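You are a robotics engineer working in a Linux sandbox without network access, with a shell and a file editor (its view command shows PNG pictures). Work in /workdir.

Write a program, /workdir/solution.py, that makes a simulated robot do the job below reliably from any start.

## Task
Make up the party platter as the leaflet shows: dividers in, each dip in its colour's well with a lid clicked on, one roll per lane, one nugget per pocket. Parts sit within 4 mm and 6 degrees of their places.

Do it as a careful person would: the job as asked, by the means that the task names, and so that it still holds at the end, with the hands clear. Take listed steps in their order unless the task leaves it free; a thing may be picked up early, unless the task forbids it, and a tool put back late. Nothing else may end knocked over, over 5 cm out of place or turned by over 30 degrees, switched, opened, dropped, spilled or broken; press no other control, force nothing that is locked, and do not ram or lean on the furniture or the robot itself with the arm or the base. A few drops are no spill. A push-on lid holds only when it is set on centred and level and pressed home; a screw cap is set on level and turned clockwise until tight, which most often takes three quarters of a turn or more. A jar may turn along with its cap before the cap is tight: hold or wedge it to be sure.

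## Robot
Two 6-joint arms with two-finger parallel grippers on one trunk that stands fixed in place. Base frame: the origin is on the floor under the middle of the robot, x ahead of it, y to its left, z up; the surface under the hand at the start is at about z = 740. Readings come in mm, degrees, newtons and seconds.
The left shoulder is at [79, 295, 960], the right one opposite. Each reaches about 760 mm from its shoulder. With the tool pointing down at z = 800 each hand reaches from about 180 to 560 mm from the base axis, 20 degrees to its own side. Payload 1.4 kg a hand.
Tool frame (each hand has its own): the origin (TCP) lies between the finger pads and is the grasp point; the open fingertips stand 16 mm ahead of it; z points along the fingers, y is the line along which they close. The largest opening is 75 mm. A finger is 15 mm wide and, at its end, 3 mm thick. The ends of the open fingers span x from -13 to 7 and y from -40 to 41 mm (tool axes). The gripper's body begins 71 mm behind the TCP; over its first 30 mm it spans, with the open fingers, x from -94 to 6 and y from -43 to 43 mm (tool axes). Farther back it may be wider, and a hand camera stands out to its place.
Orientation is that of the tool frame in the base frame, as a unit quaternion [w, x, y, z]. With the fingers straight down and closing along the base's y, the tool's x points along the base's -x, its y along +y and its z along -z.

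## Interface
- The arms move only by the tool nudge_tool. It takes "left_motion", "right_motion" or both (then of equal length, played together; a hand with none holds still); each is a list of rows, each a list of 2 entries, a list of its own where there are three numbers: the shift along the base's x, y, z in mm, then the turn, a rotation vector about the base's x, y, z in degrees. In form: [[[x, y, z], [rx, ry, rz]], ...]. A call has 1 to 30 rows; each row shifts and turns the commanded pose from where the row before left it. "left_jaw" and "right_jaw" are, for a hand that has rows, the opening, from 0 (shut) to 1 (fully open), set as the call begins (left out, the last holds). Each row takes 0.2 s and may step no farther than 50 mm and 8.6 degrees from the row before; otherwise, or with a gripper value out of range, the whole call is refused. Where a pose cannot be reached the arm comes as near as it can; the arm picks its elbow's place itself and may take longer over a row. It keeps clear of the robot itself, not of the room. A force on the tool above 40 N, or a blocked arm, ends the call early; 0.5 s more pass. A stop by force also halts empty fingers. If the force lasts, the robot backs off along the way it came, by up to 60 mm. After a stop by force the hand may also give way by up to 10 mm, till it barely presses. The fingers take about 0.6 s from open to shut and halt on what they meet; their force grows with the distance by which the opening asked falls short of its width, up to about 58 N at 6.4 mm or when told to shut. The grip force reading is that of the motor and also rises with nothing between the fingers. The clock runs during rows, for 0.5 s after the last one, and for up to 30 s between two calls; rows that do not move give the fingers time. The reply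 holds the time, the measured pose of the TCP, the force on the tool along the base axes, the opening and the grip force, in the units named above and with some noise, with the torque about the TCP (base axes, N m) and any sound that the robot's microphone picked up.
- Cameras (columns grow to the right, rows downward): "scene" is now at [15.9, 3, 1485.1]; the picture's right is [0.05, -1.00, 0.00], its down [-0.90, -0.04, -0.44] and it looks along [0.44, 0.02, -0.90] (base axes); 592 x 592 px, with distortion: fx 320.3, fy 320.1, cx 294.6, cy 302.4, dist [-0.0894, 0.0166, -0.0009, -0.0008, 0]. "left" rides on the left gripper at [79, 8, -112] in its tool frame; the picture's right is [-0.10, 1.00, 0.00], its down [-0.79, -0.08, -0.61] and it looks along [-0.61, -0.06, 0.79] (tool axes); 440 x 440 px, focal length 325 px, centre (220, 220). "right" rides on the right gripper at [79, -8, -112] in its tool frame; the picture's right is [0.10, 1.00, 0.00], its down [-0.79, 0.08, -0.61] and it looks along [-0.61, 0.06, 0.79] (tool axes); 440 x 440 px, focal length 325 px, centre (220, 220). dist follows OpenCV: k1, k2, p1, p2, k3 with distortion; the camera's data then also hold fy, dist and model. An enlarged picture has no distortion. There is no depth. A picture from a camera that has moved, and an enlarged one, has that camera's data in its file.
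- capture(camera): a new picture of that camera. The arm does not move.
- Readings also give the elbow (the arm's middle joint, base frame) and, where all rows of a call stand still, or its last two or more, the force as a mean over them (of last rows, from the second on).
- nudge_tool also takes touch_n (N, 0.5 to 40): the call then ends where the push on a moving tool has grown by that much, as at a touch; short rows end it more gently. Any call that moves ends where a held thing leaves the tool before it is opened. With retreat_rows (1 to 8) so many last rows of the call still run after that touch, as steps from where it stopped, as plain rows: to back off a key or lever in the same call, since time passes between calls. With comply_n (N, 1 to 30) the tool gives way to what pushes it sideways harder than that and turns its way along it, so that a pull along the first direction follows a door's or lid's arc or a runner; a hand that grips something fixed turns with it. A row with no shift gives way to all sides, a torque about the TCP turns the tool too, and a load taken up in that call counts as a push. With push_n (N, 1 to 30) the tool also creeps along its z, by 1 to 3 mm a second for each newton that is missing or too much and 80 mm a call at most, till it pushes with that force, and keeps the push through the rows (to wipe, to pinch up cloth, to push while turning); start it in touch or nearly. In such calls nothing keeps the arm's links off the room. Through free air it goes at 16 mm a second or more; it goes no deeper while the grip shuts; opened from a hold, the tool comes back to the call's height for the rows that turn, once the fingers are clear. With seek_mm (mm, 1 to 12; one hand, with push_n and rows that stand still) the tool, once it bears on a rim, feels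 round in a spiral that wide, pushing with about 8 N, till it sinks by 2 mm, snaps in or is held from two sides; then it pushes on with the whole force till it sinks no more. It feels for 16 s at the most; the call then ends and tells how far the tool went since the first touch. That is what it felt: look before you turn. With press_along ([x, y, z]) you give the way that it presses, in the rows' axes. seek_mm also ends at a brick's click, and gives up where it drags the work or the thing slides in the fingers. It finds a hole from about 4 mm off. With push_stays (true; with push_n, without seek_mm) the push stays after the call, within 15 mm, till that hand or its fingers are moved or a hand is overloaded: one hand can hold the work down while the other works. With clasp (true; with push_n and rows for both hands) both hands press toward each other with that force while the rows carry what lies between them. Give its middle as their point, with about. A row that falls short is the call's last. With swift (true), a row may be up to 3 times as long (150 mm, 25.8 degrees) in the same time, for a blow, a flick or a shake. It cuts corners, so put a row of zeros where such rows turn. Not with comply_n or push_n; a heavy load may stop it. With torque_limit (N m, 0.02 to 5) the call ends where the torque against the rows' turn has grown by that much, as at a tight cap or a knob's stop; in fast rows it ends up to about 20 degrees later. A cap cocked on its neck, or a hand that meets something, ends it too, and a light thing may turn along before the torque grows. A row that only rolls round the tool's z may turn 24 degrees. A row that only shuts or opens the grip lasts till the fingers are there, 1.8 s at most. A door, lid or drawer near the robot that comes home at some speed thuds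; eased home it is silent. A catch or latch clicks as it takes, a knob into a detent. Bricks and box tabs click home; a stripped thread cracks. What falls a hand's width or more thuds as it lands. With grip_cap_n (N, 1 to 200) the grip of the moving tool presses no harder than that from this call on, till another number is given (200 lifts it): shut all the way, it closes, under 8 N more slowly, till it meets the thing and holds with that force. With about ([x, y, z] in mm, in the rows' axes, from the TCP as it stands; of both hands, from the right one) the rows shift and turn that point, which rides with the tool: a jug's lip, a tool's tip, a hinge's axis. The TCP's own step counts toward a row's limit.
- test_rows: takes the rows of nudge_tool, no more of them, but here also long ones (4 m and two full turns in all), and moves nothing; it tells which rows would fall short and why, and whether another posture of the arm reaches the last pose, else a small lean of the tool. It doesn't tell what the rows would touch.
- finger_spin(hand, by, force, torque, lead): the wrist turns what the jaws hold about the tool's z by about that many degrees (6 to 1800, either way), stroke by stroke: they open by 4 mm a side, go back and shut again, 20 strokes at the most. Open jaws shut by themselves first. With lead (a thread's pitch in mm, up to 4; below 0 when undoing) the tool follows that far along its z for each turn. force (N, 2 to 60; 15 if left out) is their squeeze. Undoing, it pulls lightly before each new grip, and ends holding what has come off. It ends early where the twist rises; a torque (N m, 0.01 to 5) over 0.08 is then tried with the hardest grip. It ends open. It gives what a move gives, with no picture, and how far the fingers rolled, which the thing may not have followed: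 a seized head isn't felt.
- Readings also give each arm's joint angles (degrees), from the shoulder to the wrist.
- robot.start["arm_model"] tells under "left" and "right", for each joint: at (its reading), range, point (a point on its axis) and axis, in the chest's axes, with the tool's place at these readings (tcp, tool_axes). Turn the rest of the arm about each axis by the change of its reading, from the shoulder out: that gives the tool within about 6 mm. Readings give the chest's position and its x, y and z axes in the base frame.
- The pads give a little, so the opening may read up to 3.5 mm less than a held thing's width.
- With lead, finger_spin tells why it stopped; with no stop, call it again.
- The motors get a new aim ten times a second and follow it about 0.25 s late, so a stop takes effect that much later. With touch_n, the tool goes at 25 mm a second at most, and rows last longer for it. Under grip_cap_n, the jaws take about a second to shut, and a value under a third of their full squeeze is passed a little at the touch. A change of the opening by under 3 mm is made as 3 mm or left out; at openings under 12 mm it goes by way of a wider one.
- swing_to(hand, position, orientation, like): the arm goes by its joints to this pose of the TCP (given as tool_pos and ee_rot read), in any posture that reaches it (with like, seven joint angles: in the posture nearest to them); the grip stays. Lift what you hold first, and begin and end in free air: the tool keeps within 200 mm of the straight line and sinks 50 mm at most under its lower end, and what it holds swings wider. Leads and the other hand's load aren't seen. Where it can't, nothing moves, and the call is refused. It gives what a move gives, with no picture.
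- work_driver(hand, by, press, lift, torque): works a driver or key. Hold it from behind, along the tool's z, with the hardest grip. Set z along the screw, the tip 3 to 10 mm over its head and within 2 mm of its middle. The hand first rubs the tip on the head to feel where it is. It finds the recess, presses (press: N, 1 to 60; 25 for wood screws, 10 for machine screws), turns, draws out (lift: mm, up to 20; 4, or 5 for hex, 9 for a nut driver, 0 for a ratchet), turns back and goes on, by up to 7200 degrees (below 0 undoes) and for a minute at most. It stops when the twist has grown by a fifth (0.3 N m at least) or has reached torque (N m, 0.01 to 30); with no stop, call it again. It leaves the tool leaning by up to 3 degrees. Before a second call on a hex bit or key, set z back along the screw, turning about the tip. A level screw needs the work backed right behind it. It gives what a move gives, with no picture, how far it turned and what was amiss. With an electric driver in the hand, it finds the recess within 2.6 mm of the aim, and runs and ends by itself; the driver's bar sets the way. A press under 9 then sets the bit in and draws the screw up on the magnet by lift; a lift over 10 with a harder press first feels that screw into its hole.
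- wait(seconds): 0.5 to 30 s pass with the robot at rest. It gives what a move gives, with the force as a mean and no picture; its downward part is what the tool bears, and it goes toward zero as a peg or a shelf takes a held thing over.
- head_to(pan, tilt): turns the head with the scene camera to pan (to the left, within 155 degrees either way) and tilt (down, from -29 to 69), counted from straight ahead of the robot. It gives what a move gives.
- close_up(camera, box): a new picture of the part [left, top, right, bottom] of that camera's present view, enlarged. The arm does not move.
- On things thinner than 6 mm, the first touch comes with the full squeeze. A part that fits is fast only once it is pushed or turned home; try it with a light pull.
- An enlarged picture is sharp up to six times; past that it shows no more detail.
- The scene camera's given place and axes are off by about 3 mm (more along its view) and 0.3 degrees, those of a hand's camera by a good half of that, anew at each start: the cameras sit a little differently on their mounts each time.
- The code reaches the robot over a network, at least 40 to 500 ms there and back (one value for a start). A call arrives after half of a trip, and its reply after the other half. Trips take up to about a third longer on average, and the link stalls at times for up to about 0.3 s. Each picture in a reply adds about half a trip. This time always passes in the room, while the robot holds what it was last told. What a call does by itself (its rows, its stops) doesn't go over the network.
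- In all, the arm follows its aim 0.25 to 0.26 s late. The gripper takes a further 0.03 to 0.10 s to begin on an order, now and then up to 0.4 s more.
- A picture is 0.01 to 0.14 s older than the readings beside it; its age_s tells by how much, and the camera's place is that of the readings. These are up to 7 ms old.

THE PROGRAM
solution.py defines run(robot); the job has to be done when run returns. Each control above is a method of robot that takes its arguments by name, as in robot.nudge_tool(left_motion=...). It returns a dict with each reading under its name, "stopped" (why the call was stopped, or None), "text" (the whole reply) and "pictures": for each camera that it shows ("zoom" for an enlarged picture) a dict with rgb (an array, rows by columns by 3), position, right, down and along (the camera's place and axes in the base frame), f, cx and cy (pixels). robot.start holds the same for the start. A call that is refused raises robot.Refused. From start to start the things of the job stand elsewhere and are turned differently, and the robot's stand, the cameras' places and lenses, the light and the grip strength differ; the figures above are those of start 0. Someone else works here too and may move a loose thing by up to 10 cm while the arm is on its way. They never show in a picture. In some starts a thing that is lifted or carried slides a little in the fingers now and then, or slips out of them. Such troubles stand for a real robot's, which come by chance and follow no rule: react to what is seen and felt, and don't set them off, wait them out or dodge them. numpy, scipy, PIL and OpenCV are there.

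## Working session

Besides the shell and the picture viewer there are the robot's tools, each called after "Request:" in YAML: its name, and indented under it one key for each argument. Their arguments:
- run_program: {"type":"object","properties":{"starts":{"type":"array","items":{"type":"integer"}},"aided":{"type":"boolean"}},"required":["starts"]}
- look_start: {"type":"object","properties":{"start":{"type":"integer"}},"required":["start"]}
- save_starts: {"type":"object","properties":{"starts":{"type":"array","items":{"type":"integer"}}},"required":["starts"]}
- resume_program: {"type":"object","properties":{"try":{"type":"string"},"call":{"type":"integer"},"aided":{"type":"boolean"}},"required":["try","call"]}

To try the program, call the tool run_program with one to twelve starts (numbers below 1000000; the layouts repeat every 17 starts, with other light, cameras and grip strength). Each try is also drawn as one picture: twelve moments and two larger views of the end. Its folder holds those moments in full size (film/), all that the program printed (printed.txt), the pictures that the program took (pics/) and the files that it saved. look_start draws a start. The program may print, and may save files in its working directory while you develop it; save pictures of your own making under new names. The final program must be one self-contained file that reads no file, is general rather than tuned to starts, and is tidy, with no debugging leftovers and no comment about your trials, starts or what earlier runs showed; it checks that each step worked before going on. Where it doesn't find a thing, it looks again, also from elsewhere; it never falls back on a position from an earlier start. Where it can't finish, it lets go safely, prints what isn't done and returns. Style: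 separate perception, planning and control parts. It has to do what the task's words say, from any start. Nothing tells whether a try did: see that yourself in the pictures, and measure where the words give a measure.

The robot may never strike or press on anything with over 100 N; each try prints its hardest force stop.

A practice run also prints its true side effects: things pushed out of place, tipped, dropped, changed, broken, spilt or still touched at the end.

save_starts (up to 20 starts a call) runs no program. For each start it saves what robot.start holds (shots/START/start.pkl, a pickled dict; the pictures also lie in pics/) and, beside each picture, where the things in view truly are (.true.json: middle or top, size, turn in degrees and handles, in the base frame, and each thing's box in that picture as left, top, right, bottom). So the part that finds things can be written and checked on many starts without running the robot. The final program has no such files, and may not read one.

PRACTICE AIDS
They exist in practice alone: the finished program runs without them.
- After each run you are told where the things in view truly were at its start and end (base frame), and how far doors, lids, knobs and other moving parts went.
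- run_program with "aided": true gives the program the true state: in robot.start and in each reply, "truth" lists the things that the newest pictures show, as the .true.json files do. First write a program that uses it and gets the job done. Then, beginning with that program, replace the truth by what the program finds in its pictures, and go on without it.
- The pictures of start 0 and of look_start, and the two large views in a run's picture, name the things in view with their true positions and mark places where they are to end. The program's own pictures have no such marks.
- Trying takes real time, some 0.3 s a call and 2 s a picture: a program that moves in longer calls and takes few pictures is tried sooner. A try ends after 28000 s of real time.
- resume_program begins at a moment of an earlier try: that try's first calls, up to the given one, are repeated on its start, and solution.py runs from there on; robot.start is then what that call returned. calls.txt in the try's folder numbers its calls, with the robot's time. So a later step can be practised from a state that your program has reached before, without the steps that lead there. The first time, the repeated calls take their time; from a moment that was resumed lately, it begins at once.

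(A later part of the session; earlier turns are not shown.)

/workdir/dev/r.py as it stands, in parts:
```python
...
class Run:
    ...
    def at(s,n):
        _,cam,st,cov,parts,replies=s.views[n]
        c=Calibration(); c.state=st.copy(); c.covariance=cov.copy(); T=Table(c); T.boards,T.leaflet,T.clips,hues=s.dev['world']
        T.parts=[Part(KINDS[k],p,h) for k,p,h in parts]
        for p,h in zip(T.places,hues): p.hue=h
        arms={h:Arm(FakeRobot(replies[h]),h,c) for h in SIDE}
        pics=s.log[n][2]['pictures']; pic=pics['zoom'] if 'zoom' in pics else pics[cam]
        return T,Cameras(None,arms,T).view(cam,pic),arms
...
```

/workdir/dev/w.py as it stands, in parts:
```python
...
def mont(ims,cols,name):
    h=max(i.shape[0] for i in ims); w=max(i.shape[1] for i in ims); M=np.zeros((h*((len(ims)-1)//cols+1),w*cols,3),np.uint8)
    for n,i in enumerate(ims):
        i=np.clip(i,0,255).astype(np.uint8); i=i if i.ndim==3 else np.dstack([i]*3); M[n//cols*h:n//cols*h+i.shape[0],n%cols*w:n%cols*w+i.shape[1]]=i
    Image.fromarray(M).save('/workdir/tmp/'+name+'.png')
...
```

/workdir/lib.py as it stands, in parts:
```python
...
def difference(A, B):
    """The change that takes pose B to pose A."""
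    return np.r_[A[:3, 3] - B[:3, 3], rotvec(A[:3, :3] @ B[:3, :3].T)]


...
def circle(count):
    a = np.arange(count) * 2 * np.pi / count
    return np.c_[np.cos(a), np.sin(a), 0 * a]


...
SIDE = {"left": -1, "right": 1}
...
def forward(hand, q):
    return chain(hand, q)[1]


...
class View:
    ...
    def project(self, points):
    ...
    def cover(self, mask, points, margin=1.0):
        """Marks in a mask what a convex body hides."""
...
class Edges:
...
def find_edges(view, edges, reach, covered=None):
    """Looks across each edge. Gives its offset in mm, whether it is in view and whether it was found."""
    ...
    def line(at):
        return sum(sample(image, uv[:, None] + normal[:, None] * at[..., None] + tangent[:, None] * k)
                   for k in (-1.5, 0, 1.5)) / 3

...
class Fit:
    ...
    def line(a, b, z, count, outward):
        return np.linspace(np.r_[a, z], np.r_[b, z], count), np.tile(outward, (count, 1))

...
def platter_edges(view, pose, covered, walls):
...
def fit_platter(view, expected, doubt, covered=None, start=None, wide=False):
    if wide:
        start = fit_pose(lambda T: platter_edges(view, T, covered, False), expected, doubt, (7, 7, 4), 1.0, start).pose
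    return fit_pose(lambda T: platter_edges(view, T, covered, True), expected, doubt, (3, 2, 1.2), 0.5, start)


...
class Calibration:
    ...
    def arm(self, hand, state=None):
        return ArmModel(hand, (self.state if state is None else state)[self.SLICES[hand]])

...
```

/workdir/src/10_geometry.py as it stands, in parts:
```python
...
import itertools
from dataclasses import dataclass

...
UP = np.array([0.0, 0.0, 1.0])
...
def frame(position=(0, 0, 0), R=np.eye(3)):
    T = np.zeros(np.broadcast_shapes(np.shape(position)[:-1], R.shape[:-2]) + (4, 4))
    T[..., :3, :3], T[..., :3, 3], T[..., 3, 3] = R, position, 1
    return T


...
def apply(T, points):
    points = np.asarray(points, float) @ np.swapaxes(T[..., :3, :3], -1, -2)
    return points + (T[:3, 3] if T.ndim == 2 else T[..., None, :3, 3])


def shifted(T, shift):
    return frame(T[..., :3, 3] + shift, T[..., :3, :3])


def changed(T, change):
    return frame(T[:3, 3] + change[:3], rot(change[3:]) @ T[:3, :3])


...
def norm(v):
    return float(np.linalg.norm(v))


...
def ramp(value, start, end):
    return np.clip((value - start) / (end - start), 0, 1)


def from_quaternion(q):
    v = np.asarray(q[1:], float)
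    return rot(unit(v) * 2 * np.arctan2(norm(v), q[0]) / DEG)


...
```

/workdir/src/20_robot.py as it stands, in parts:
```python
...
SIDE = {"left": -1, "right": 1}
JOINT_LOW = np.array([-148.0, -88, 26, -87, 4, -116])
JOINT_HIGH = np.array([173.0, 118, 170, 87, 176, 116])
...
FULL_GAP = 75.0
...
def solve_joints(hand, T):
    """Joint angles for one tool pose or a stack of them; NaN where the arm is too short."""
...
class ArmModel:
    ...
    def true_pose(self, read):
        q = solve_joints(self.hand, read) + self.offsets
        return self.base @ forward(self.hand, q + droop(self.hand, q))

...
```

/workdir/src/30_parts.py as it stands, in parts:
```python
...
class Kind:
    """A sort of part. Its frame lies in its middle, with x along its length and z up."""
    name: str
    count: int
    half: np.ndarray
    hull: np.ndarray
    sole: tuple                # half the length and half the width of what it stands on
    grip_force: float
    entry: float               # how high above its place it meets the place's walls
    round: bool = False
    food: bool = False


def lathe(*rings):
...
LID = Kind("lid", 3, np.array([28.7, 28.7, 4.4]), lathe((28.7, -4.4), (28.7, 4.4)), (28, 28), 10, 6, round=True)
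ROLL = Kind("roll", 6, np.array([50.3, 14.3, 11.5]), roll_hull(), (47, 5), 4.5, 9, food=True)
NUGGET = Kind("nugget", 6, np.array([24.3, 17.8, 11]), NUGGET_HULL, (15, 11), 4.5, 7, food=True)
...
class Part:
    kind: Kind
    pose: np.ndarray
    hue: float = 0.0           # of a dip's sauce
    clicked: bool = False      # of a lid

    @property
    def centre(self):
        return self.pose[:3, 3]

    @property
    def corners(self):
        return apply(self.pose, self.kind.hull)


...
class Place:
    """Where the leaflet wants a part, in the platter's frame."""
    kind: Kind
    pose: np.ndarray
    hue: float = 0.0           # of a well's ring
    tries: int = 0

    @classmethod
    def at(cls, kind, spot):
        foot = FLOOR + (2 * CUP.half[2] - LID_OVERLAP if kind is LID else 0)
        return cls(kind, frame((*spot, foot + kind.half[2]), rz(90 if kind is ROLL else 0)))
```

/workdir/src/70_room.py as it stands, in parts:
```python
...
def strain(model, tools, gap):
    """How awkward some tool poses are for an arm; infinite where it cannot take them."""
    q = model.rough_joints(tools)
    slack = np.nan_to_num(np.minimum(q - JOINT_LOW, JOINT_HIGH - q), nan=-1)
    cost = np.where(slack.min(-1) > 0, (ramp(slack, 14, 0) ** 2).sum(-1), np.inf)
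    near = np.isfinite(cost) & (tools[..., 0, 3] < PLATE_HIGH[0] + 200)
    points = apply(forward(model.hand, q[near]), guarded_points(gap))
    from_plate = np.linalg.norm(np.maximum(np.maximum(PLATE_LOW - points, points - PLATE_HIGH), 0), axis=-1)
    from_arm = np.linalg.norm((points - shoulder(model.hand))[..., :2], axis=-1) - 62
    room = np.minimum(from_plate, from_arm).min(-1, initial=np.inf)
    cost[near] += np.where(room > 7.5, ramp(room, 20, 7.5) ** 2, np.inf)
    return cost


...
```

View /workdir/tmp/a.png

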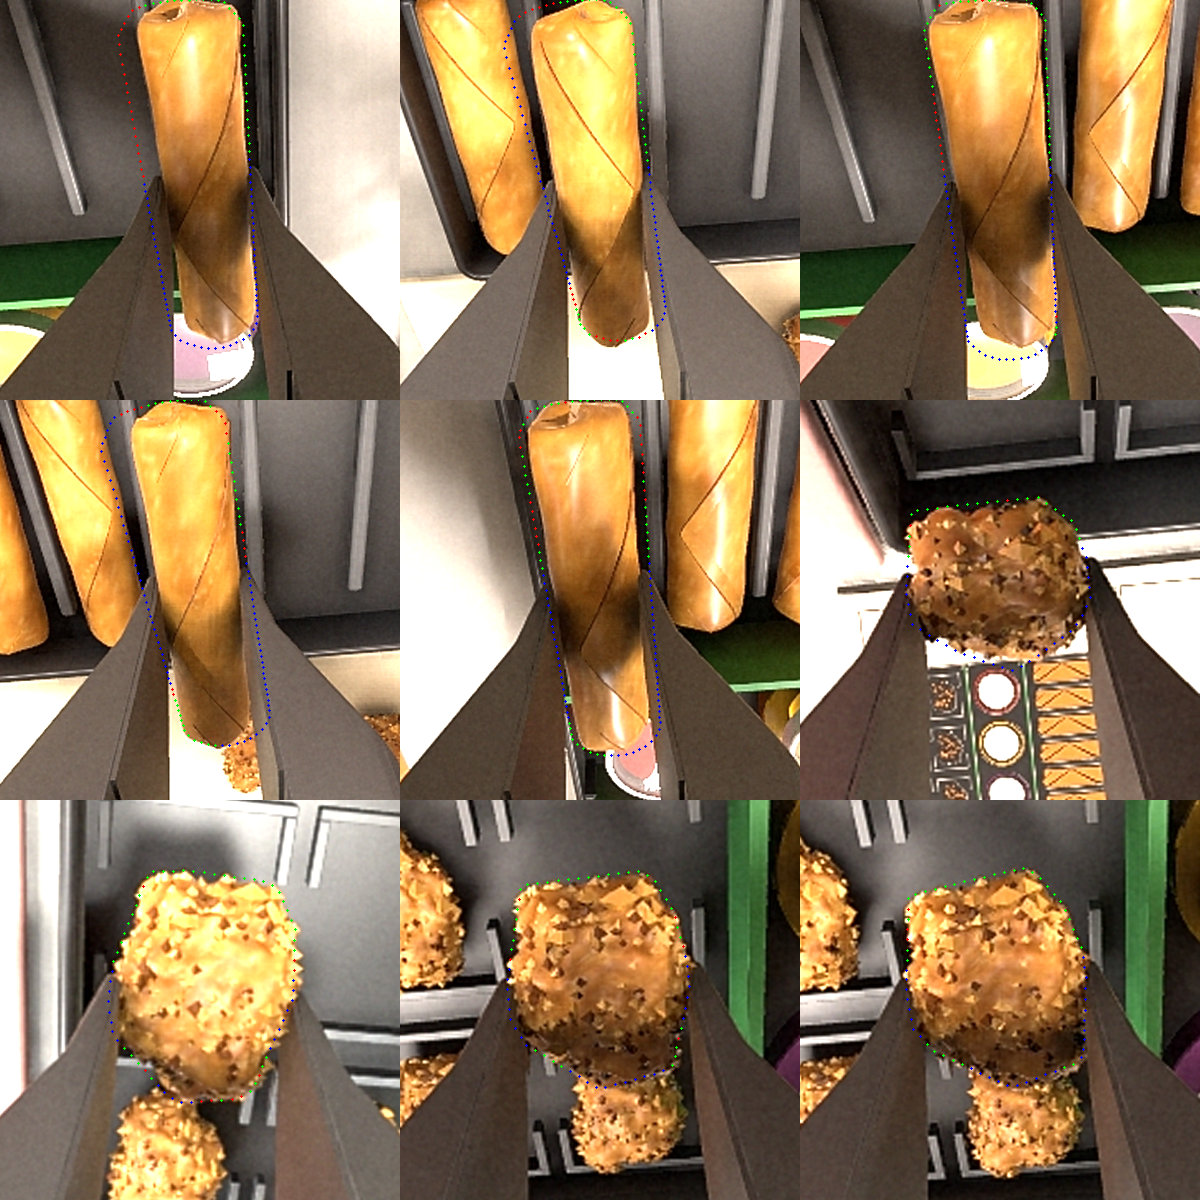

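```bash
cd /workdir && grep -n "sight" runs/015_start8/out.txt | cut -c1-100; cat > dev/a7.py <<'EOF'
from r import *
R=Run('015'); ims=[]
for n in map(int,sys.argv[1:]):
    T,v,arms=R.at(n); mask=v.covered.copy()
    for p in T.parts: v.cover(mask,p.corners,1.5)
    expected,doubt=T.platter,T.calibration.doubt(v)
    f=fit_platter(v,expected,doubt,mask); print(n,f.matched,f.visible,difference(f.pose,expected),np.sqrt(np.diag(doubt)))
    k=660/v.rgb.shape[0]; im=cv2.resize(v.rgb*1.4,None,fx=k,fy=k,interpolation=cv2.INTER_CUBIC).clip(0,255).astype(np.uint8)
    for _,e,_ in platter_edges(v,f.pose,mask,True):
        o,vis,fo=find_edges(v,e,1.2,mask)
        for a,b,c,d in zip(v.project(e.points)*k,o,vis,fo): cv2.circle(im,tuple(int(x) for x in a.clip(-9,999)),2,(0,255,0) if d and abs(b)<.75 else (255,0,0) if c else (0,0,255),-1)
    ims.append(im)
mont(ims,2,'a')
EOF
python3 dev/a7.py 1189 1190 1098 1648
```

```text
273:  sight #1189 left False (44, 85) [ 0.0  0.0  0.0]
274:  sight #1190 scene False (34, 62) [ 0.0  0.0  0.0]
290:  sight #1240 left False (11, 81) [ 0.0  0.0  0.0]
291:  sight #1241 scene False (35, 64) [ 0.0  0.0  0.0]
1189 44 85 [ 2.4 -0.1  0.7  0.0 -0.2 -0.0] [ 1.0  0.9  0.8  0.2  0.2  0.2]
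1190 34 62 [ 0.5  0.0  0.2 -0.0 -0.0  0.0] [ 0.2  0.2  0.1  0.0  0.0  0.0]
1098 38 47 [-0.4 -1.4  0.5 -0.1 -0.0 -0.2] [ 1.0  1.0  0.9  0.2  0.2  0.2]
1648 67 70 [-0.4 -2.0 -1.2 -0.2  0.2 -0.2] [ 0.9  0.9  0.8  0.2  0.2  0.2]
```

View /workdir/tmp/a.png

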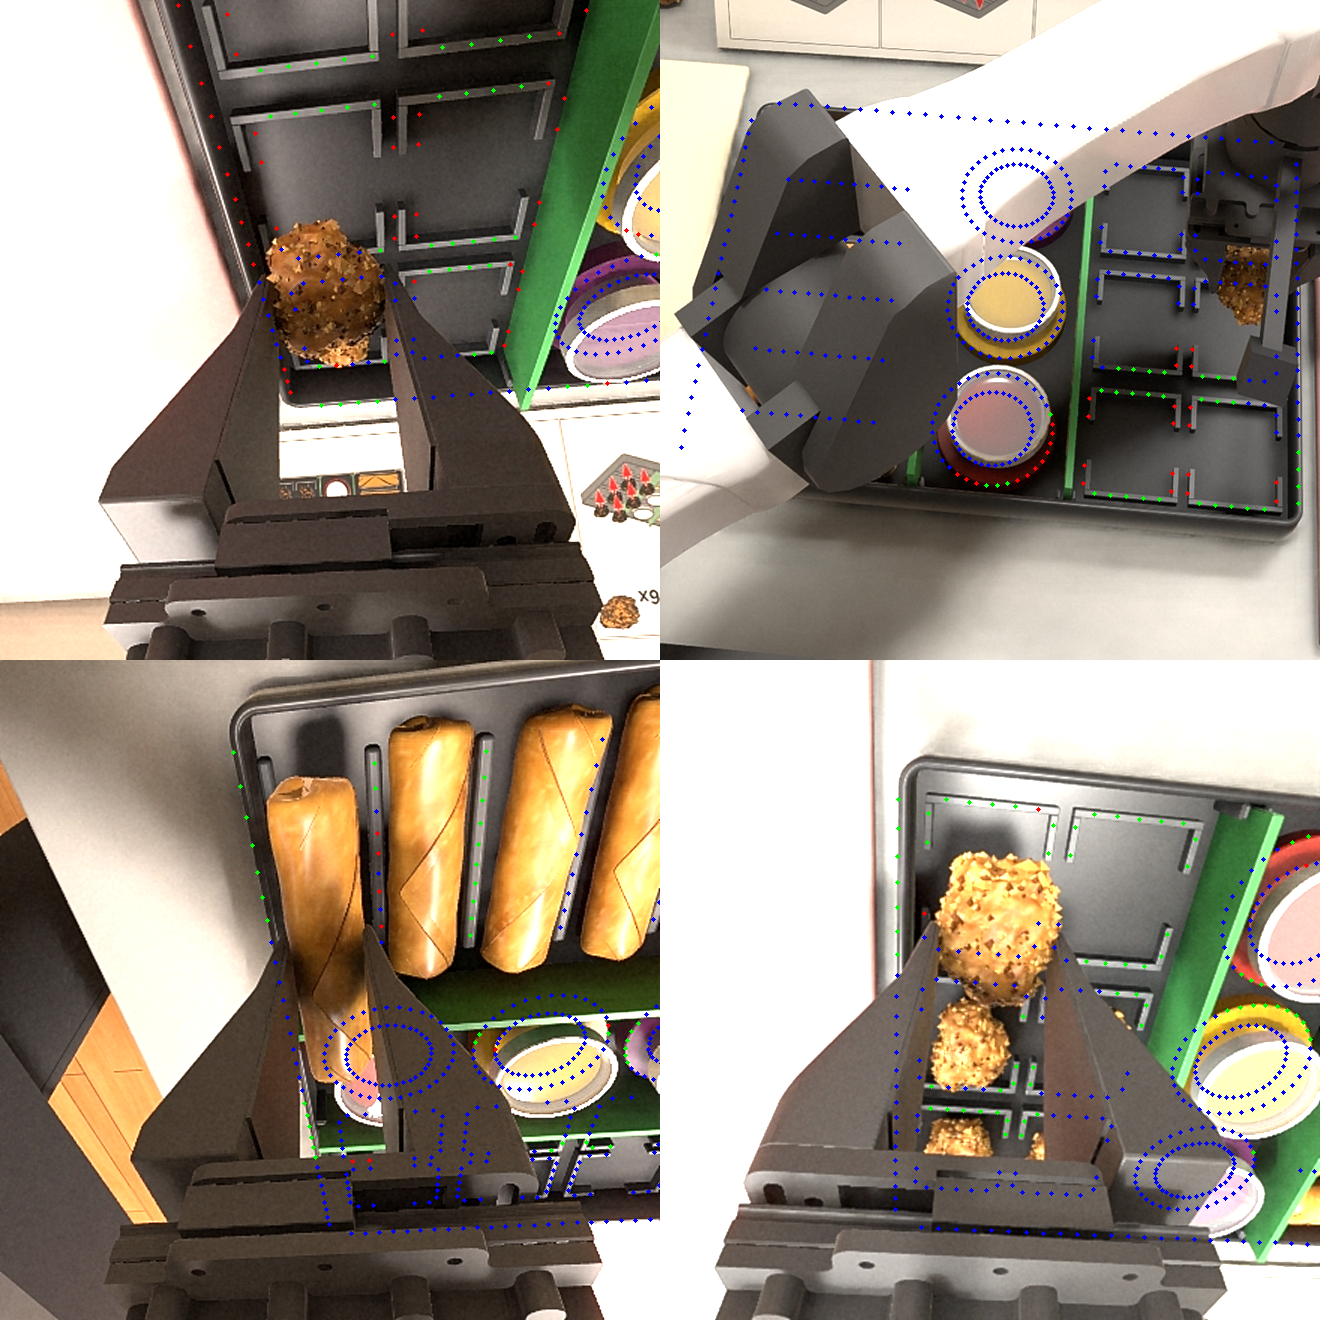

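```bash
cd /workdir && cat > dev/a8.py <<'EOF'
from r import *
import matplotlib; matplotlib.use('Agg')
EOF
python3 dev/a8.py 2>&1 | tail -1; cat > dev/a8.py <<'EOF'
from r import *
R=Run(sys.argv[1]); L=R.dev['lag']; print(len(L))
np.set_printoptions(precision=2)
W,H=330,220; im=np.full((H*4,W*3,3),255,np.uint8)
for hi,hand in enumerate(SIDE):
    D=[(l[3],l[4]-l[3],l[3]-l[1],l[5],l[2]) for l in L if l[0]==hand and l[6] and not np.isnan(l[4]).any()]
    q,lag,mv,sp=(np.array([d[k] for d in D]) for k in range(4))
    last=np.array([(d[4][-1]-d[4][-3]) if len(d[4])>3 else d[2] for d in D])
    ok=abs(lag).max(1)<2.5
    for j in range(6):
        x0,y0=j%3*W,(hi*2+j//3)*H
        cv2.line(im,(x0,y0+H//2),(x0+W,y0+H//2),(200,200,200)); cv2.line(im,(x0+W//2,y0),(x0+W//2,y0+H),(200,200,200)); cv2.rectangle(im,(x0,y0),(x0+W,y0+H),(0,0,0))
        cv2.putText(im,'%s q%d'%(hand,j+1),(x0+4,y0+14),0,.45,(0,0,0))
        for a,b,s in zip(last[ok,j],lag[ok,j],sp[ok]):
            cv2.circle(im,(int(x0+W/2+np.arcsinh(a/.1)*30),int(y0+H/2-np.clip(b,-1.2,1.2)*90)),1,(255,0,0) if s<3 else (0,150,0) if s<20 else (0,0,255),-1)
        for name,sel in (('creep',sp<3),('glide',(sp>3)&(sp<20)),('go',sp>20)):
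            up,dn=ok&sel&(last[:,j]>.15),ok&sel&(last[:,j]<-.15)
            print(hand,j+1,name,'up %.2f±%.2f dn %.2f±%.2f'%(np.median(lag[up,j]),lag[up,j].std(),np.median(lag[dn,j]),lag[dn,j].std()),end=' | ')
        print()
mont([im],1,'a')
EOF
python3 dev/a8.py 015 2>/dev/null
```

```text
ModuleNotFoundError: No module named 'matplotlib'
1387
left 1 creep up 0.05±0.20 dn 0.01±0.20 | left 1 glide up 0.31±0.21 dn -0.05±0.12 | left 1 go up 0.17±0.19 dn -0.18±0.31 | 
left 2 creep up 0.04±0.44 dn -1.14±0.54 | left 2 glide up 0.10±0.52 dn -0.94±0.53 | left 2 go up 0.06±0.55 dn -0.49±0.37 | 
left 3 creep up 0.34±0.87 dn 0.15±0.94 | left 3 glide up 0.43±0.89 dn 0.27±0.94 | left 3 go up 0.40±0.54 dn -0.08±0.99 | 
left 4 creep up -0.25±0.75 dn -0.38±0.63 | left 4 glide up -0.04±0.61 dn -0.27±0.69 | left 4 go up 0.17±0.58 dn -0.21±0.55 | 
left 5 creep up 0.05±0.18 dn -0.04±0.20 | left 5 glide up 0.27±0.18 dn -0.30±0.16 | left 5 go up 0.20±0.16 dn -0.24±0.25 | 
left 6 creep up 0.39±0.21 dn 0.21±0.27 | left 6 glide up 0.45±0.26 dn 0.10±0.17 | left 6 go up 0.43±0.31 dn -0.04±0.30 | 
right 1 creep up 0.38±0.39 dn 0.37±0.35 | right 1 glide up 0.51±0.35 dn 0.18±0.56 | right 1 go up 0.25±0.36 dn 0.31±0.35 | 
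right 2 creep up 0.70±0.48 dn 1.28±0.64 | right 2 glide up 0.82±0.47 dn -0.01±0.37 | right 2 go up 1.01±0.49 dn -0.46±0.43 | 
right 3 creep up -0.33±0.83 dn -1.02±0.62 | right 3 glide up -0.37±0.80 dn -0.99±0.65 | right 3 go up 0.24±0.63 dn -1.33±0.84 | 
right 4 creep up 0.08±0.49 dn -0.36±0.62 | right 4 glide up 0.11±0.46 dn -0.32±0.59 | right 4 go up 0.16±0.47 dn -0.52±0.46 | 
right 5 creep up 0.41±0.41 dn 0.24±0.28 | right 5 glide up 0.54±0.18 dn 0.03±0.27 | right 5 go up 0.46±0.20 dn 0.06±0.24 | 
right 6 creep up 0.59±0.44 dn 0.17±0.26 | right 6 glide up 0.65±0.34 dn 0.01±0.35 | right 6 go up 0.53±0.43 dn 0.26±0.36 | 
```

View /workdir/tmp/a.png

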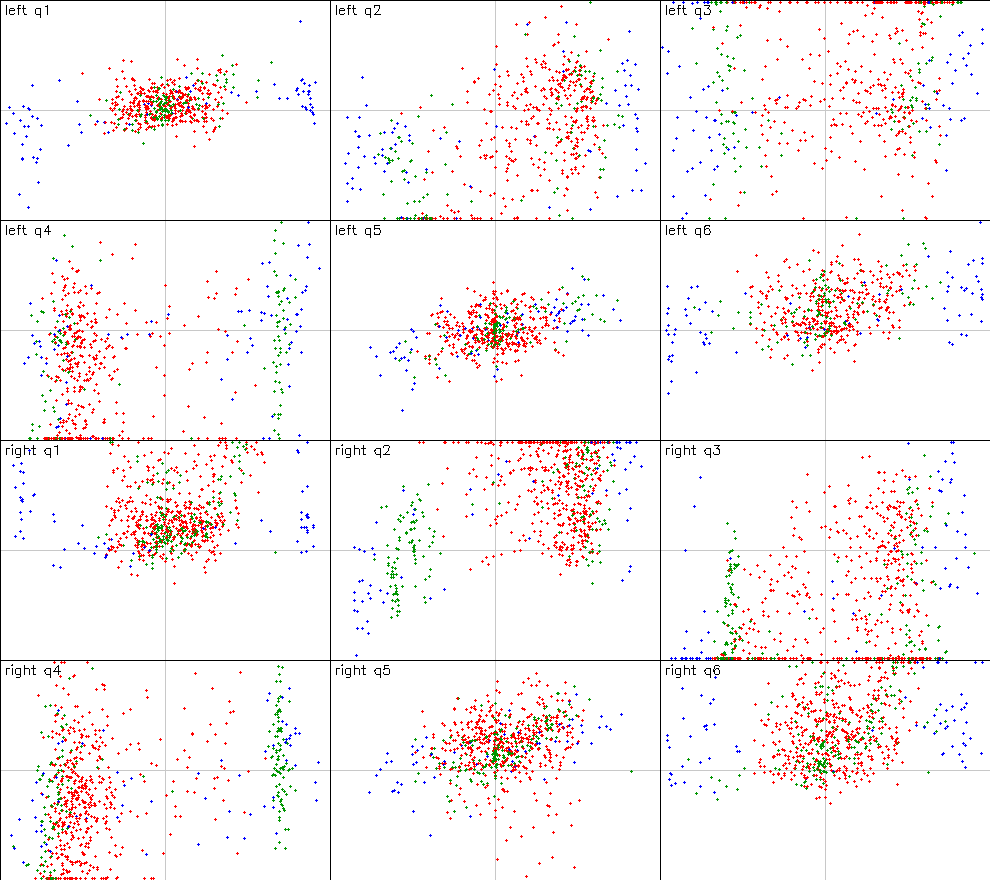

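```bash
cd /workdir && cat > dev/a8.py <<'EOF'
from r import *
R=Run(sys.argv[1]); L=R.dev['lag']
for hand in SIDE:
    D=[l for l in L if l[0]==hand and l[5]>20]
    for l in D[:70:2]:
        print(hand[0],int(l[6]),l[3].round(0),'lag',difference(forward(hand,l[4]),forward(hand,l[3])),'q',l[4]-l[3])
EOF
python3 dev/a8.py 015 | cut -c1-170
```

```text
l 1 [-42.0  -8.0  97.0  72.0  90.0  -0.0] lag [-1.4 -0.5  0.3  0.1 -0.2  0.4] q [-0.2 -0.5  0.4 -0.2  0.0  0.2]
l 1 [ 34.0  30.0  93.0  48.0  80.0 -60.0] lag [ 0.6  0.1  1.4 -0.3 -0.2 -0.2] q [-0.1 -0.3  0.2 -0.2 -0.2 -0.3]
l 1 [ 39.0  30.0  83.0  64.0  89.0  10.0] lag [ 1.0  0.2  2.3 -0.3 -0.3 -0.2] q [-0.1 -0.3 -0.0 -0.0 -0.1 -0.3]
l 1 [ 42.0  44.0  74.0  50.0  96.0  41.0] lag [ 1.5 -0.5 -1.5  0.2 -0.1 -0.1] q [-0.0  0.6 -0.6  0.2  0.2 -0.1]
l 1 [ 41.0  38.0  66.0  72.0  89.0 -29.0] lag [ 0.4 -1.9  3.9 -0.7 -0.3 -0.4] q [ 0.1 -0.3 -0.4  0.1 -0.3 -0.3]
l 1 [ 29.0  61.0  45.0  70.0  89.0  58.0] lag [-0.1 -0.6 -3.2  0.0  0.3  0.1] q [ 0.0  0.5 -0.2 -0.1 -0.1  0.2]
l 1 [ 29.0  61.0  46.0  69.0  89.0  58.0] lag [-0.5  0.4  0.6  0.6  0.3 -0.1] q [ 0.1  0.7 -1.4  1.3  0.4 -0.0]
l 1 [ 29.0  61.0  46.0  69.0  89.0  58.0] lag [-1.1 -0.9 -2.8  0.5  0.5  0.2] q [ 0.2  1.0 -1.2  0.9  0.3  0.4]
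l 1 [ 36.0  46.0  73.0  57.0  89.0  35.0] lag [ 1.8 -1.9 -0.2 -0.1 -0.2  0.0] q [ 0.1  0.4 -0.7  0.0  0.0  0.1]
l 1 [ 36.0  46.0  73.0  57.0  89.0  35.0] lag [ 1.0 -1.7  3.6  0.1 -0.4  0.2] q [ 0.2 -0.2 -0.6  0.4  0.3  0.4]
l 1 [ 36.0  47.0  73.0  57.0  89.0  35.0] lag [ 0.8 -1.8  4.2 -0.1 -0.6 -0.2] q [ 0.2 -0.4 -0.3  0.2  0.2  0.0]
l 1 [ 43.0  34.0  94.0  48.0  89.0  42.0] lag [-0.7  0.9 -3.8  0.2  0.4 -0.1] q [-0.1  0.5  0.1 -0.2 -0.1 -0.2]
l 1 [ 42.0  34.0  94.0  48.0  89.0  42.0] lag [ 1.1 -1.1  3.1 -0.2 -0.5  0.1] q [ 0.1 -0.4 -0.1  0.0  0.2  0.1]
l 1 [ 42.0  34.0  95.0  47.0  89.0  42.0] lag [ 1.8 -0.4  3.2 -0.0 -0.4  0.2] q [-0.0 -0.2 -0.5  0.4  0.2  0.1]
l 1 [ 26.0  51.0  66.0  59.0  89.0 -65.0] lag [ 0.4  0.1 -0.1  0.3  0.1 -0.1] q [ 0.0  0.3 -0.5  0.4  0.2 -0.0]
l 1 [  17.0   36.0   94.0   47.0   90.0  106.0] lag [ 0.2 -0.8  0.9  0.2  0.3  0.0] q [ 0.1  0.2 -0.7  0.7  0.1  0.2]
l 1 [ 31.0  36.0  93.0  47.0  89.0 -60.0] lag [-1.6 -0.7  1.6  0.1  0.4 -0.2] q [ 0.2 -0.0 -0.3  0.8 -0.1 -0.1]
l 1 [-42.0  -8.0  96.0  72.0  90.0  -0.0] lag [-1.2 -0.1  1.6  0.2 -0.5  0.2] q [-0.3 -0.6  0.2 -0.1 -0.2 -0.0]
l 1 [  21.0   22.0  115.0   40.0   89.0  109.0] lag [ 0.6 -1.1  1.4  0.0 -0.7  0.5] q [ 0.3 -0.5  0.4 -0.5  0.3  0.7]
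l 1 [-42.0  -8.0  97.0  72.0  90.0  -0.0] lag [-1.1  0.2  0.7 -0.4 -0.3  0.7] q [-0.5 -0.1 -0.1  0.2 -0.5  0.4]
l 1 [ 31.0  23.0 112.0  41.0  78.0 -60.0] lag [ 0.3 -0.6  1.9 -0.5  0.0  0.1] q [-0.1 -0.3 -0.1  0.2 -0.4 -0.1]
l 1 [ 42.0  17.0 121.0  38.0  89.0 -49.0] lag [-0.9 -1.2  1.3 -0.3 -0.2  0.2] q [ 0.2 -0.4  0.2 -0.1 -0.1  0.4]
l 1 [  49.0   64.0   43.0   48.0  111.0   44.0] lag [ 0.7 -0.7 -0.7 -0.2 -0.1  0.4] q [ 0.0  0.2 -0.1 -0.2  0.1  0.4]
l 1 [-2.0 51.0 64.0 56.0 99.0 79.0] lag [-0.1 -1.2 -2.5  0.2 -0.3  0.4] q [ 0.2 -0.2  1.0 -1.0  0.3  0.6]
l 1 [ -2.0  58.0  52.0  66.0 101.0  81.0] lag [ 0.8  0.5  3.1  0.2 -0.9  0.4] q [ 0.0 -1.2  1.6 -1.2  0.2  0.4]
l 1 [   2.0    4.0  137.0   35.0   99.0   85.0] lag [-3.5 -2.5 -1.4  0.5  0.0  0.3] q [ 1.0 -0.4  0.8 -0.1  0.6  1.2]
l 1 [   2.0    3.0  137.0   36.0  100.0   85.0] lag [-1.5 -0.6  0.3  0.1 -0.5  0.6] q [ 0.3 -0.8  0.7 -0.3  0.2  0.9]
l 1 [   2.0   49.0   68.0   54.0  109.0   85.0] lag [-0.7 -0.3 -1.7  0.3 -0.4  0.4] q [ 0.2 -0.4  1.3 -1.1  0.4  0.5]
l 1 [ -5.0   5.0 137.0  34.0  90.0  79.0] lag [-2.1 -0.9  0.5 -0.2 -0.4  0.6] q [ 0.0 -0.9  0.9 -0.4 -0.1  0.6]
l 1 [-41.0  -8.0  97.0  72.0  91.0   0.0] lag [-4.9 -0.2  1.0 -0.1 -0.3  0.3] q [-0.9 -0.9  0.5  0.2 -0.5 -0.5]
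l 1 [  42.0   60.0   48.0   53.0  102.0   39.0] lag [-1.6  0.4 -3.0 -0.1 -0.2  0.4] q [ 0.1 -0.7  2.0 -1.4  0.2  0.4]
l 1 [  42.0   59.0   49.0   52.0  102.0   39.0] lag [ 0.6  3.0 -1.4  0.0 -0.0  0.7] q [-0.3 -0.5  1.2 -0.6  0.2  0.5]
l 1 [  52.0   57.0   53.0   52.0  104.0   45.0] lag [-0.6 -2.3 -1.2 -0.3 -0.2  0.3] q [ 0.2  0.1  0.2 -0.6  0.1  0.5]
l 1 [  43.0   60.0   47.0   56.0  107.0   53.0] lag [ 1.4  0.4  4.4 -0.8 -0.6  0.6] q [-0.2 -1.2  1.5 -1.1 -0.1  0.5]
l 1 [-42.0  -8.0  97.0  72.0  90.0  -0.0] lag [-1.8 -0.7 -0.3 -0.5 -0.3  0.2] q [-0.5 -0.3  0.3  0.1 -0.7 -0.1]
r 1 [-42.0  -9.0  98.0  71.0  90.0  -0.0] lag [-0.5  0.2  1.7  0.0  0.0  0.0] q [-0.0  0.0 -0.4  0.4 -0.0 -0.1]
r 1 [ 40.0  42.0  74.0  57.0  81.0 -58.0] lag [ 0.1  0.2  1.2  0.4 -0.3  0.0] q [-0.0 -0.5  0.7 -0.6 -0.1 -0.0]
r 1 [ 45.0  42.0  62.0  74.0  89.0  11.0] lag [ 1.4  0.0  2.8  0.4 -0.5  0.1] q [-0.1 -0.4  0.0 -0.2  0.1 -0.2]
r 1 [-15.0  19.0 115.0  30.0  86.0 -13.0] lag [ 0.1  0.8 -2.8  0.1  0.0  0.4] q [ 0.1  0.3  0.3 -0.5 -0.1 -0.3]
r 1 [-15.0  18.0 117.0  29.0  87.0 -13.0] lag [ 3.5  0.4  1.9 -0.1 -1.1  0.3] q [ 0.1 -0.4  0.2 -0.8 -0.2 -0.1]
r 1 [-43.0  -8.0  96.0  72.0  89.0  -1.0] lag [ 0.3  1.5 -0.1 -0.5  0.0 -0.8] q [ 0.6 -0.5  0.5 -0.3  0.8  1.2]
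r 1 [  51.0   47.0   71.0   44.0  108.0   50.0] lag [ 2.2  3.8 -1.2  0.0 -0.5 -0.2] q [ 0.2  0.9 -1.2  0.1  0.5  0.3]
r 1 [-43.0  -8.0  97.0  72.0  89.0  -1.0] lag [ 1.8  3.8  2.5 -0.5 -0.2 -0.4] q [ 1.1 -0.6 -0.0  0.1  0.8  1.4]
r 1 [  50.0   50.0   65.0   50.0  104.0   49.0] lag [ 1.8  5.4 -0.8 -0.1 -0.4 -0.5] q [ 0.4  1.3 -2.2  0.8  0.6  0.7]
r 1 [-43.0  -8.0  96.0  72.0  90.0  -0.0] lag [-0.2  3.2  1.7 -0.5 -0.3 -0.2] q [ 0.6 -0.9  0.5 -0.1  0.4  0.7]
r 1 [ 47.0  59.0  48.0  65.0  96.0  48.0] lag [ 1.2  5.4 -0.7 -0.3 -0.7  0.1] q [ 0.6  1.5 -2.7  1.0  0.8  0.4]
r 1 [ -9.0  21.0 113.0  36.0  89.0  -7.0] lag [ 2.6  5.1  1.1 -0.3 -0.9 -0.7] q [ 1.0 -0.5  0.4 -0.8  0.5  1.6]
r 1 [ 39.0  35.0  70.0  72.0  90.0 -30.0] lag [ 2.0  3.8  2.1  0.7 -0.1 -0.2] q [ 0.0  0.5 -1.3  0.3 -0.5  0.2]
r 1 [  11.0    4.0  137.0   38.0   84.0   87.0] lag [ 0.5  6.1 -1.3 -0.4  0.2 -0.1] q [ 1.6  0.6 -0.4 -0.1  0.4  1.7]
r 1 [ 12.0  50.0  65.0  64.0  89.0  13.0] lag [ 2.2  2.9  1.7 -0.1 -0.9  0.0] q [ 0.4 -0.3  0.0 -0.5  0.3  0.4]
r 1 [  17.0   30.0  100.0   50.0   90.0   18.0] lag [ 2.3  3.2  1.5  0.0 -0.5  0.1] q [ 0.4  0.0 -0.5 -0.0  0.1  0.4]
r 1 [  16.0   -1.0  145.0   35.0   90.0 -103.0] lag [ 1.7  3.3 -0.9  0.6 -0.3  0.0] q [ 0.3  0.3 -0.1 -0.6 -0.5  0.3]
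r 1 [-43.0  -8.0  96.0  73.0  90.0  -1.0] lag [ 1.6  3.8 -1.1 -0.3 -0.4 -0.5] q [ 0.9 -0.9  1.1 -0.7  0.4  1.4]
r 1 [ 41.0  60.0  49.0  69.0  89.0  42.0] lag [ 0.6  4.6 -2.8 -0.3 -0.1 -0.4] q [ 0.4  1.5 -2.3  0.9  0.3  0.8]
r 1 [ 10.0  64.0  41.0  70.0  86.0 -63.0] lag [ 1.2  4.6 -4.2  0.7  0.1  0.3] q [ 0.2  0.9 -0.9 -0.0 -0.7  0.0]
r 1 [-43.0  -8.0  96.0  73.0  90.0  -1.0] lag [ 1.0  3.8 -2.0 -0.1 -0.4 -0.4] q [ 0.7 -0.8  1.2 -0.7  0.2  1.1]
r 1 [ 23.0  57.0  54.0  67.0  89.0  24.0] lag [ 3.5  1.1 -2.3 -0.1 -0.2 -0.2] q [-0.0  1.1 -1.7  0.4  0.2  0.2]
r 1 [ 24.0  54.0  59.0  63.0  90.0  21.0] lag [ 5.3  5.1 -3.7 -0.0 -0.5 -0.1] q [ 0.4  1.7 -2.5  0.3  0.2  0.4]
r 1 [-43.0  -8.0  97.0  73.0  90.0  -1.0] lag [ 1.4  2.9 -1.4 -0.3 -0.0 -0.1] q [ 0.9 -0.5  0.7 -0.5  0.5  0.8]
r 1 [ 30.0  35.0  97.0  55.0  84.0  31.0] lag [ 1.8  1.8 -3.1 -0.1 -0.1 -0.6] q [ 0.1  0.7 -0.4 -0.4  0.1  0.7]
r 1 [ 31.0  35.0  97.0  55.0  84.0  31.0] lag [ 2.4  1.6 -2.4 -0.2 -0.0 -0.5] q [ 0.0  0.8 -0.7 -0.1  0.1  0.5]
r 1 [ 27.0  40.0  86.0  52.0  89.0  28.0] lag [ 1.1  2.3 -2.6 -0.4  0.2 -0.4] q [ 0.3  0.9 -0.9  0.3  0.3  0.7]
r 1 [ 32.0  50.0  67.0  49.0  97.0  32.0] lag [ 4.3  3.0 -1.4 -0.3 -0.3 -0.1] q [ 0.2  1.3 -2.1  0.7  0.5  0.2]
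r 1 [ 30.0  51.0  65.0  53.0  96.0  38.0] lag [ 4.8  2.2  1.5  0.1 -0.6 -0.4] q [ 0.0  0.7 -1.5  0.3  0.3  0.4]
r 1 [ 25.0  49.0  71.0  67.0  85.0  28.0] lag [ 1.2  0.0 -1.2  0.2  0.2 -0.2] q [-0.2  0.4 -0.4  0.1 -0.3 -0.0]
r 1 [ 31.0  49.0  67.0  51.0  97.0  39.0] lag [ 3.8  2.4 -5.7 -0.4 -0.4 -0.2] q [ 0.2  1.3 -1.1 -0.3  0.6  0.3]
r 1 [-43.0  -8.0  96.0  73.0  90.0  -1.0] lag [-0.1  3.4 -1.7 -0.1 -0.1  0.0] q [ 0.6 -0.7  1.0 -0.4  0.2  0.5]
r 1 [ 31.0  53.0  60.0  56.0  95.0  32.0] lag [ 3.0  1.3 -3.5  0.0  0.1  0.1] q [-0.1  1.2 -1.4  0.3 -0.1 -0.2]
r 1 [ 32.0  34.0  97.0  54.0  86.0  28.0] lag [ 1.9  3.1 -2.6 -0.0 -0.2 -0.2] q [ 0.3  0.7 -0.5 -0.4  0.1  0.5]
r 1 [ 32.0  57.0  57.0  73.0  85.0  31.0] lag [ 1.1  2.2 -4.0 -0.4  0.1 -0.2] q [ 0.2  1.2 -1.3  0.4  0.3  0.5]
```

```bash
cd /workdir && cat > src/80_arm.py <<'EOF'
# ======================================================================================
# Control: one arm
# ======================================================================================

class Setback(Exception):
    """A step did not go as planned; the job looks again and tries anew."""


class Arm:
    """Moves one arm to true poses, making up for its errors and for the friction in its joints."""
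    STILL = [[0.0, 0.0, 0.0], [0.0, 0.0, 0.0]]
    FRICTION = np.array([0.17, 0.3, 0.25, 0.17, 0.2, 0.2])     # how far a joint's aim leads it while it turns
    JAMMED = 3.5

    def __init__(self, robot, hand, calibration):
        self.robot, self.hand, self.calibration = robot, hand, calibration
        self.reply, self.lead, self.heard = robot.start, np.zeros(6), ""

    @property
    def model(self):
        return self.calibration.arm(self.hand)

    @property
    def read_pose(self):
        return frame(self.reply[self.hand + "_tool_pos"], from_quaternion(self.reply[self.hand + "_ee_rot"]))

    @property
    def joints(self):
        return solve_joints(self.hand, self.read_pose)

    @property
    def pose(self):
        return self.model.true_pose(self.read_pose)

    @property
    def gap(self):
        return float(self.reply[self.hand + "_finger_gap"])

    def call(self, rows, **options):
        self.reply = self.robot.nudge_tool(**{self.hand + "_motion": rows}, **options)
        self.heard += str(self.reply.get("heard") or "")

    def send(self, rows, gap=None, **options):
        if gap is not None:
            options[self.hand + "_jaw"] = float(np.clip(gap / FULL_GAP, 0, 1))
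        for first in range(0, len(rows), 30):
            self.call(rows[first:first + 30], **options)
            if self.reply["stopped"] or "out of reach" in self.reply["text"]:
                self.lead = np.zeros(6)
                raise Setback(f"the {self.hand} arm was stopped: {self.reply['stopped'] or 'out of reach'}")

    def follow(self, path, speed, gap=None, rest=2):
        """Takes the arm through a list of joint angles, at most `speed` mm in a row, and lets it come to rest."""
        if np.isnan(path).any():
            raise Setback(f"the {self.hand} arm does not reach")
        q = self.joints
        aims = [q + self.lead]
        for target in path:
            self.lead = self.lead + ramp(abs(target - q), 0.03, 0.15) * (self.FRICTION * np.sign(target - q) - self.lead)
            aims += [q + self.lead] * (len(aims) == 1 and len(path) > 1) + [target + self.lead]
            q = target
        poses = [forward(self.hand, aims[0])]
        for a, b in zip(aims, aims[1:]):
            shift, turn = np.linalg.norm(difference(forward(self.hand, b), poses[-1]).reshape(2, 3), axis=1)
            count = int(max(shift, turn * 3, turn * speed / 7, abs(b - a)[2] * 7) / speed) + 1
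            poses += list(forward(self.hand, np.linspace(a, b, count + 1)[1:]))
        rows = [difference(b, a).reshape(2, 3).tolist() for a, b in zip(poses, poses[1:])]
        self.send(rows + [self.STILL] * rest, gap)

    def line_to(self, goal):
        """The joint angles along a straight line to a pose."""
        model, here = self.model, self.pose
        way = difference(goal, here)
        count = int(max(norm(way[:3]) / 6, norm(way[3:]) / 2)) + 1
        return np.array([model.joints(changed(here, way * k / count)) for k in range(1, count + 1)])

    def glide(self, goal, speed=7.0, rest=2):
        self.follow(self.line_to(goal), speed, rest=rest)

    def above(self, goal, way=UP):
        return float((self.pose - goal)[:3, 3] @ way)

    def come_down(self, goal, way, entry, points, tolerance):
        """Comes down on a pose in stages, each of which makes up for the miss of the one before.

        It passes the height `entry` only once some points of the tool are in line within a tolerance,
        and it stops where the tool is held up. Tells whether it got there.
        """
        for height in (14, 8, 4.5, 2.5, 1.5, 12, 7, 4, 2.5, 1.5):
            self.glide(shifted(goal, way * (entry + height)), 7 if height > 10 else 2.5)
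            off = np.cross(apply(self.pose, points) - apply(goal, points), way)
            if height < 3 and np.linalg.norm(off, axis=1).max() < tolerance:
                break
        for height in np.linspace(entry, 0, int(entry / 6) + 3)[1:]:
            self.glide(shifted(goal, way * height), 2.5)
            if self.above(goal, way) > height + self.JAMMED:
                return False
        return True

    def set_gap(self, gap, force=200):
        self.send([self.STILL] * (6 if gap < self.gap else 3), gap, grip_cap_n=force)

    def push_down(self, force, **options):
        self.call([self.STILL] * 10, push_n=force, press_along=[0, 0, -1], **options)
        self.lead = np.zeros(6)

    def feel_in(self):
        """Feels round for the opening on whose rim the load stands."""
        self.push_down(9, seek_mm=3.5)
EOF
python3 - <<'EOF'
import re
def sub(f,a,b,c=1):
    s=open(f).read(); assert a in s,(f,a); open(f,'w').write(s.replace(a,b,c))
sub('src/20_robot.py' if 'JOINT_LOW' in open('src/20_robot.py').read() else 'src/10_geometry.py','[-148.0, -88, 26,','[-148.0, -88, 32,')
sub('src/70_room.py','''    cost = np.where(slack.min(-1) > 0, (ramp(slack, 14, 0) ** 2).sum(-1), np.inf)''',
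'''    stretch = 6 * ramp(slack[..., 2] * (slack[..., 2] + 0 > -1), 32, 0) ** 2
    cost = np.where(slack.min(-1) > 0, (ramp(slack, 14, 0) ** 2).sum(-1) + stretch, np.inf)'''.replace("slack[..., 2] * (slack[..., 2] + 0 > -1)","np.nan_to_num(q[..., 2]) - JOINT_LOW[2]"))
sub('src/30_parts.py','''    food: bool = False
''','''    food: bool = False
    give: float = 0.0          # by how much a soft one is squeezed in place of a full closing
''')
sub('src/30_parts.py','(47, 5), 4.5, 9, food=True)','(47, 5), 4.5, 9, food=True, give=4.5)')
sub('src/30_parts.py','''    clicked: bool = False      # of a lid
''','')
sub('src/30_parts.py','''    tries: int = 0
''','''    clicked: bool = False      # of the lid at this place
    tries: int = 0
''')
sub('src/10_geometry.py' if 'from dataclasses' in open('src/10_geometry.py').read() else 'src/00_head.py','from dataclasses import dataclass','from dataclasses import dataclass, replace')
EOF
grep -n "to_quaternion" src/*.py; ls src
```

```text
src/10_geometry.py:142:def to_quaternion(R):
10_geometry.py
20_robot.py
30_parts.py
40_views.py
50_platter.py
55_sight.py
57_furniture.py
60_table.py
65_cameras.py
70_room.py
75_moves.py
80_arm.py
85_handling.py
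90_job.py
```

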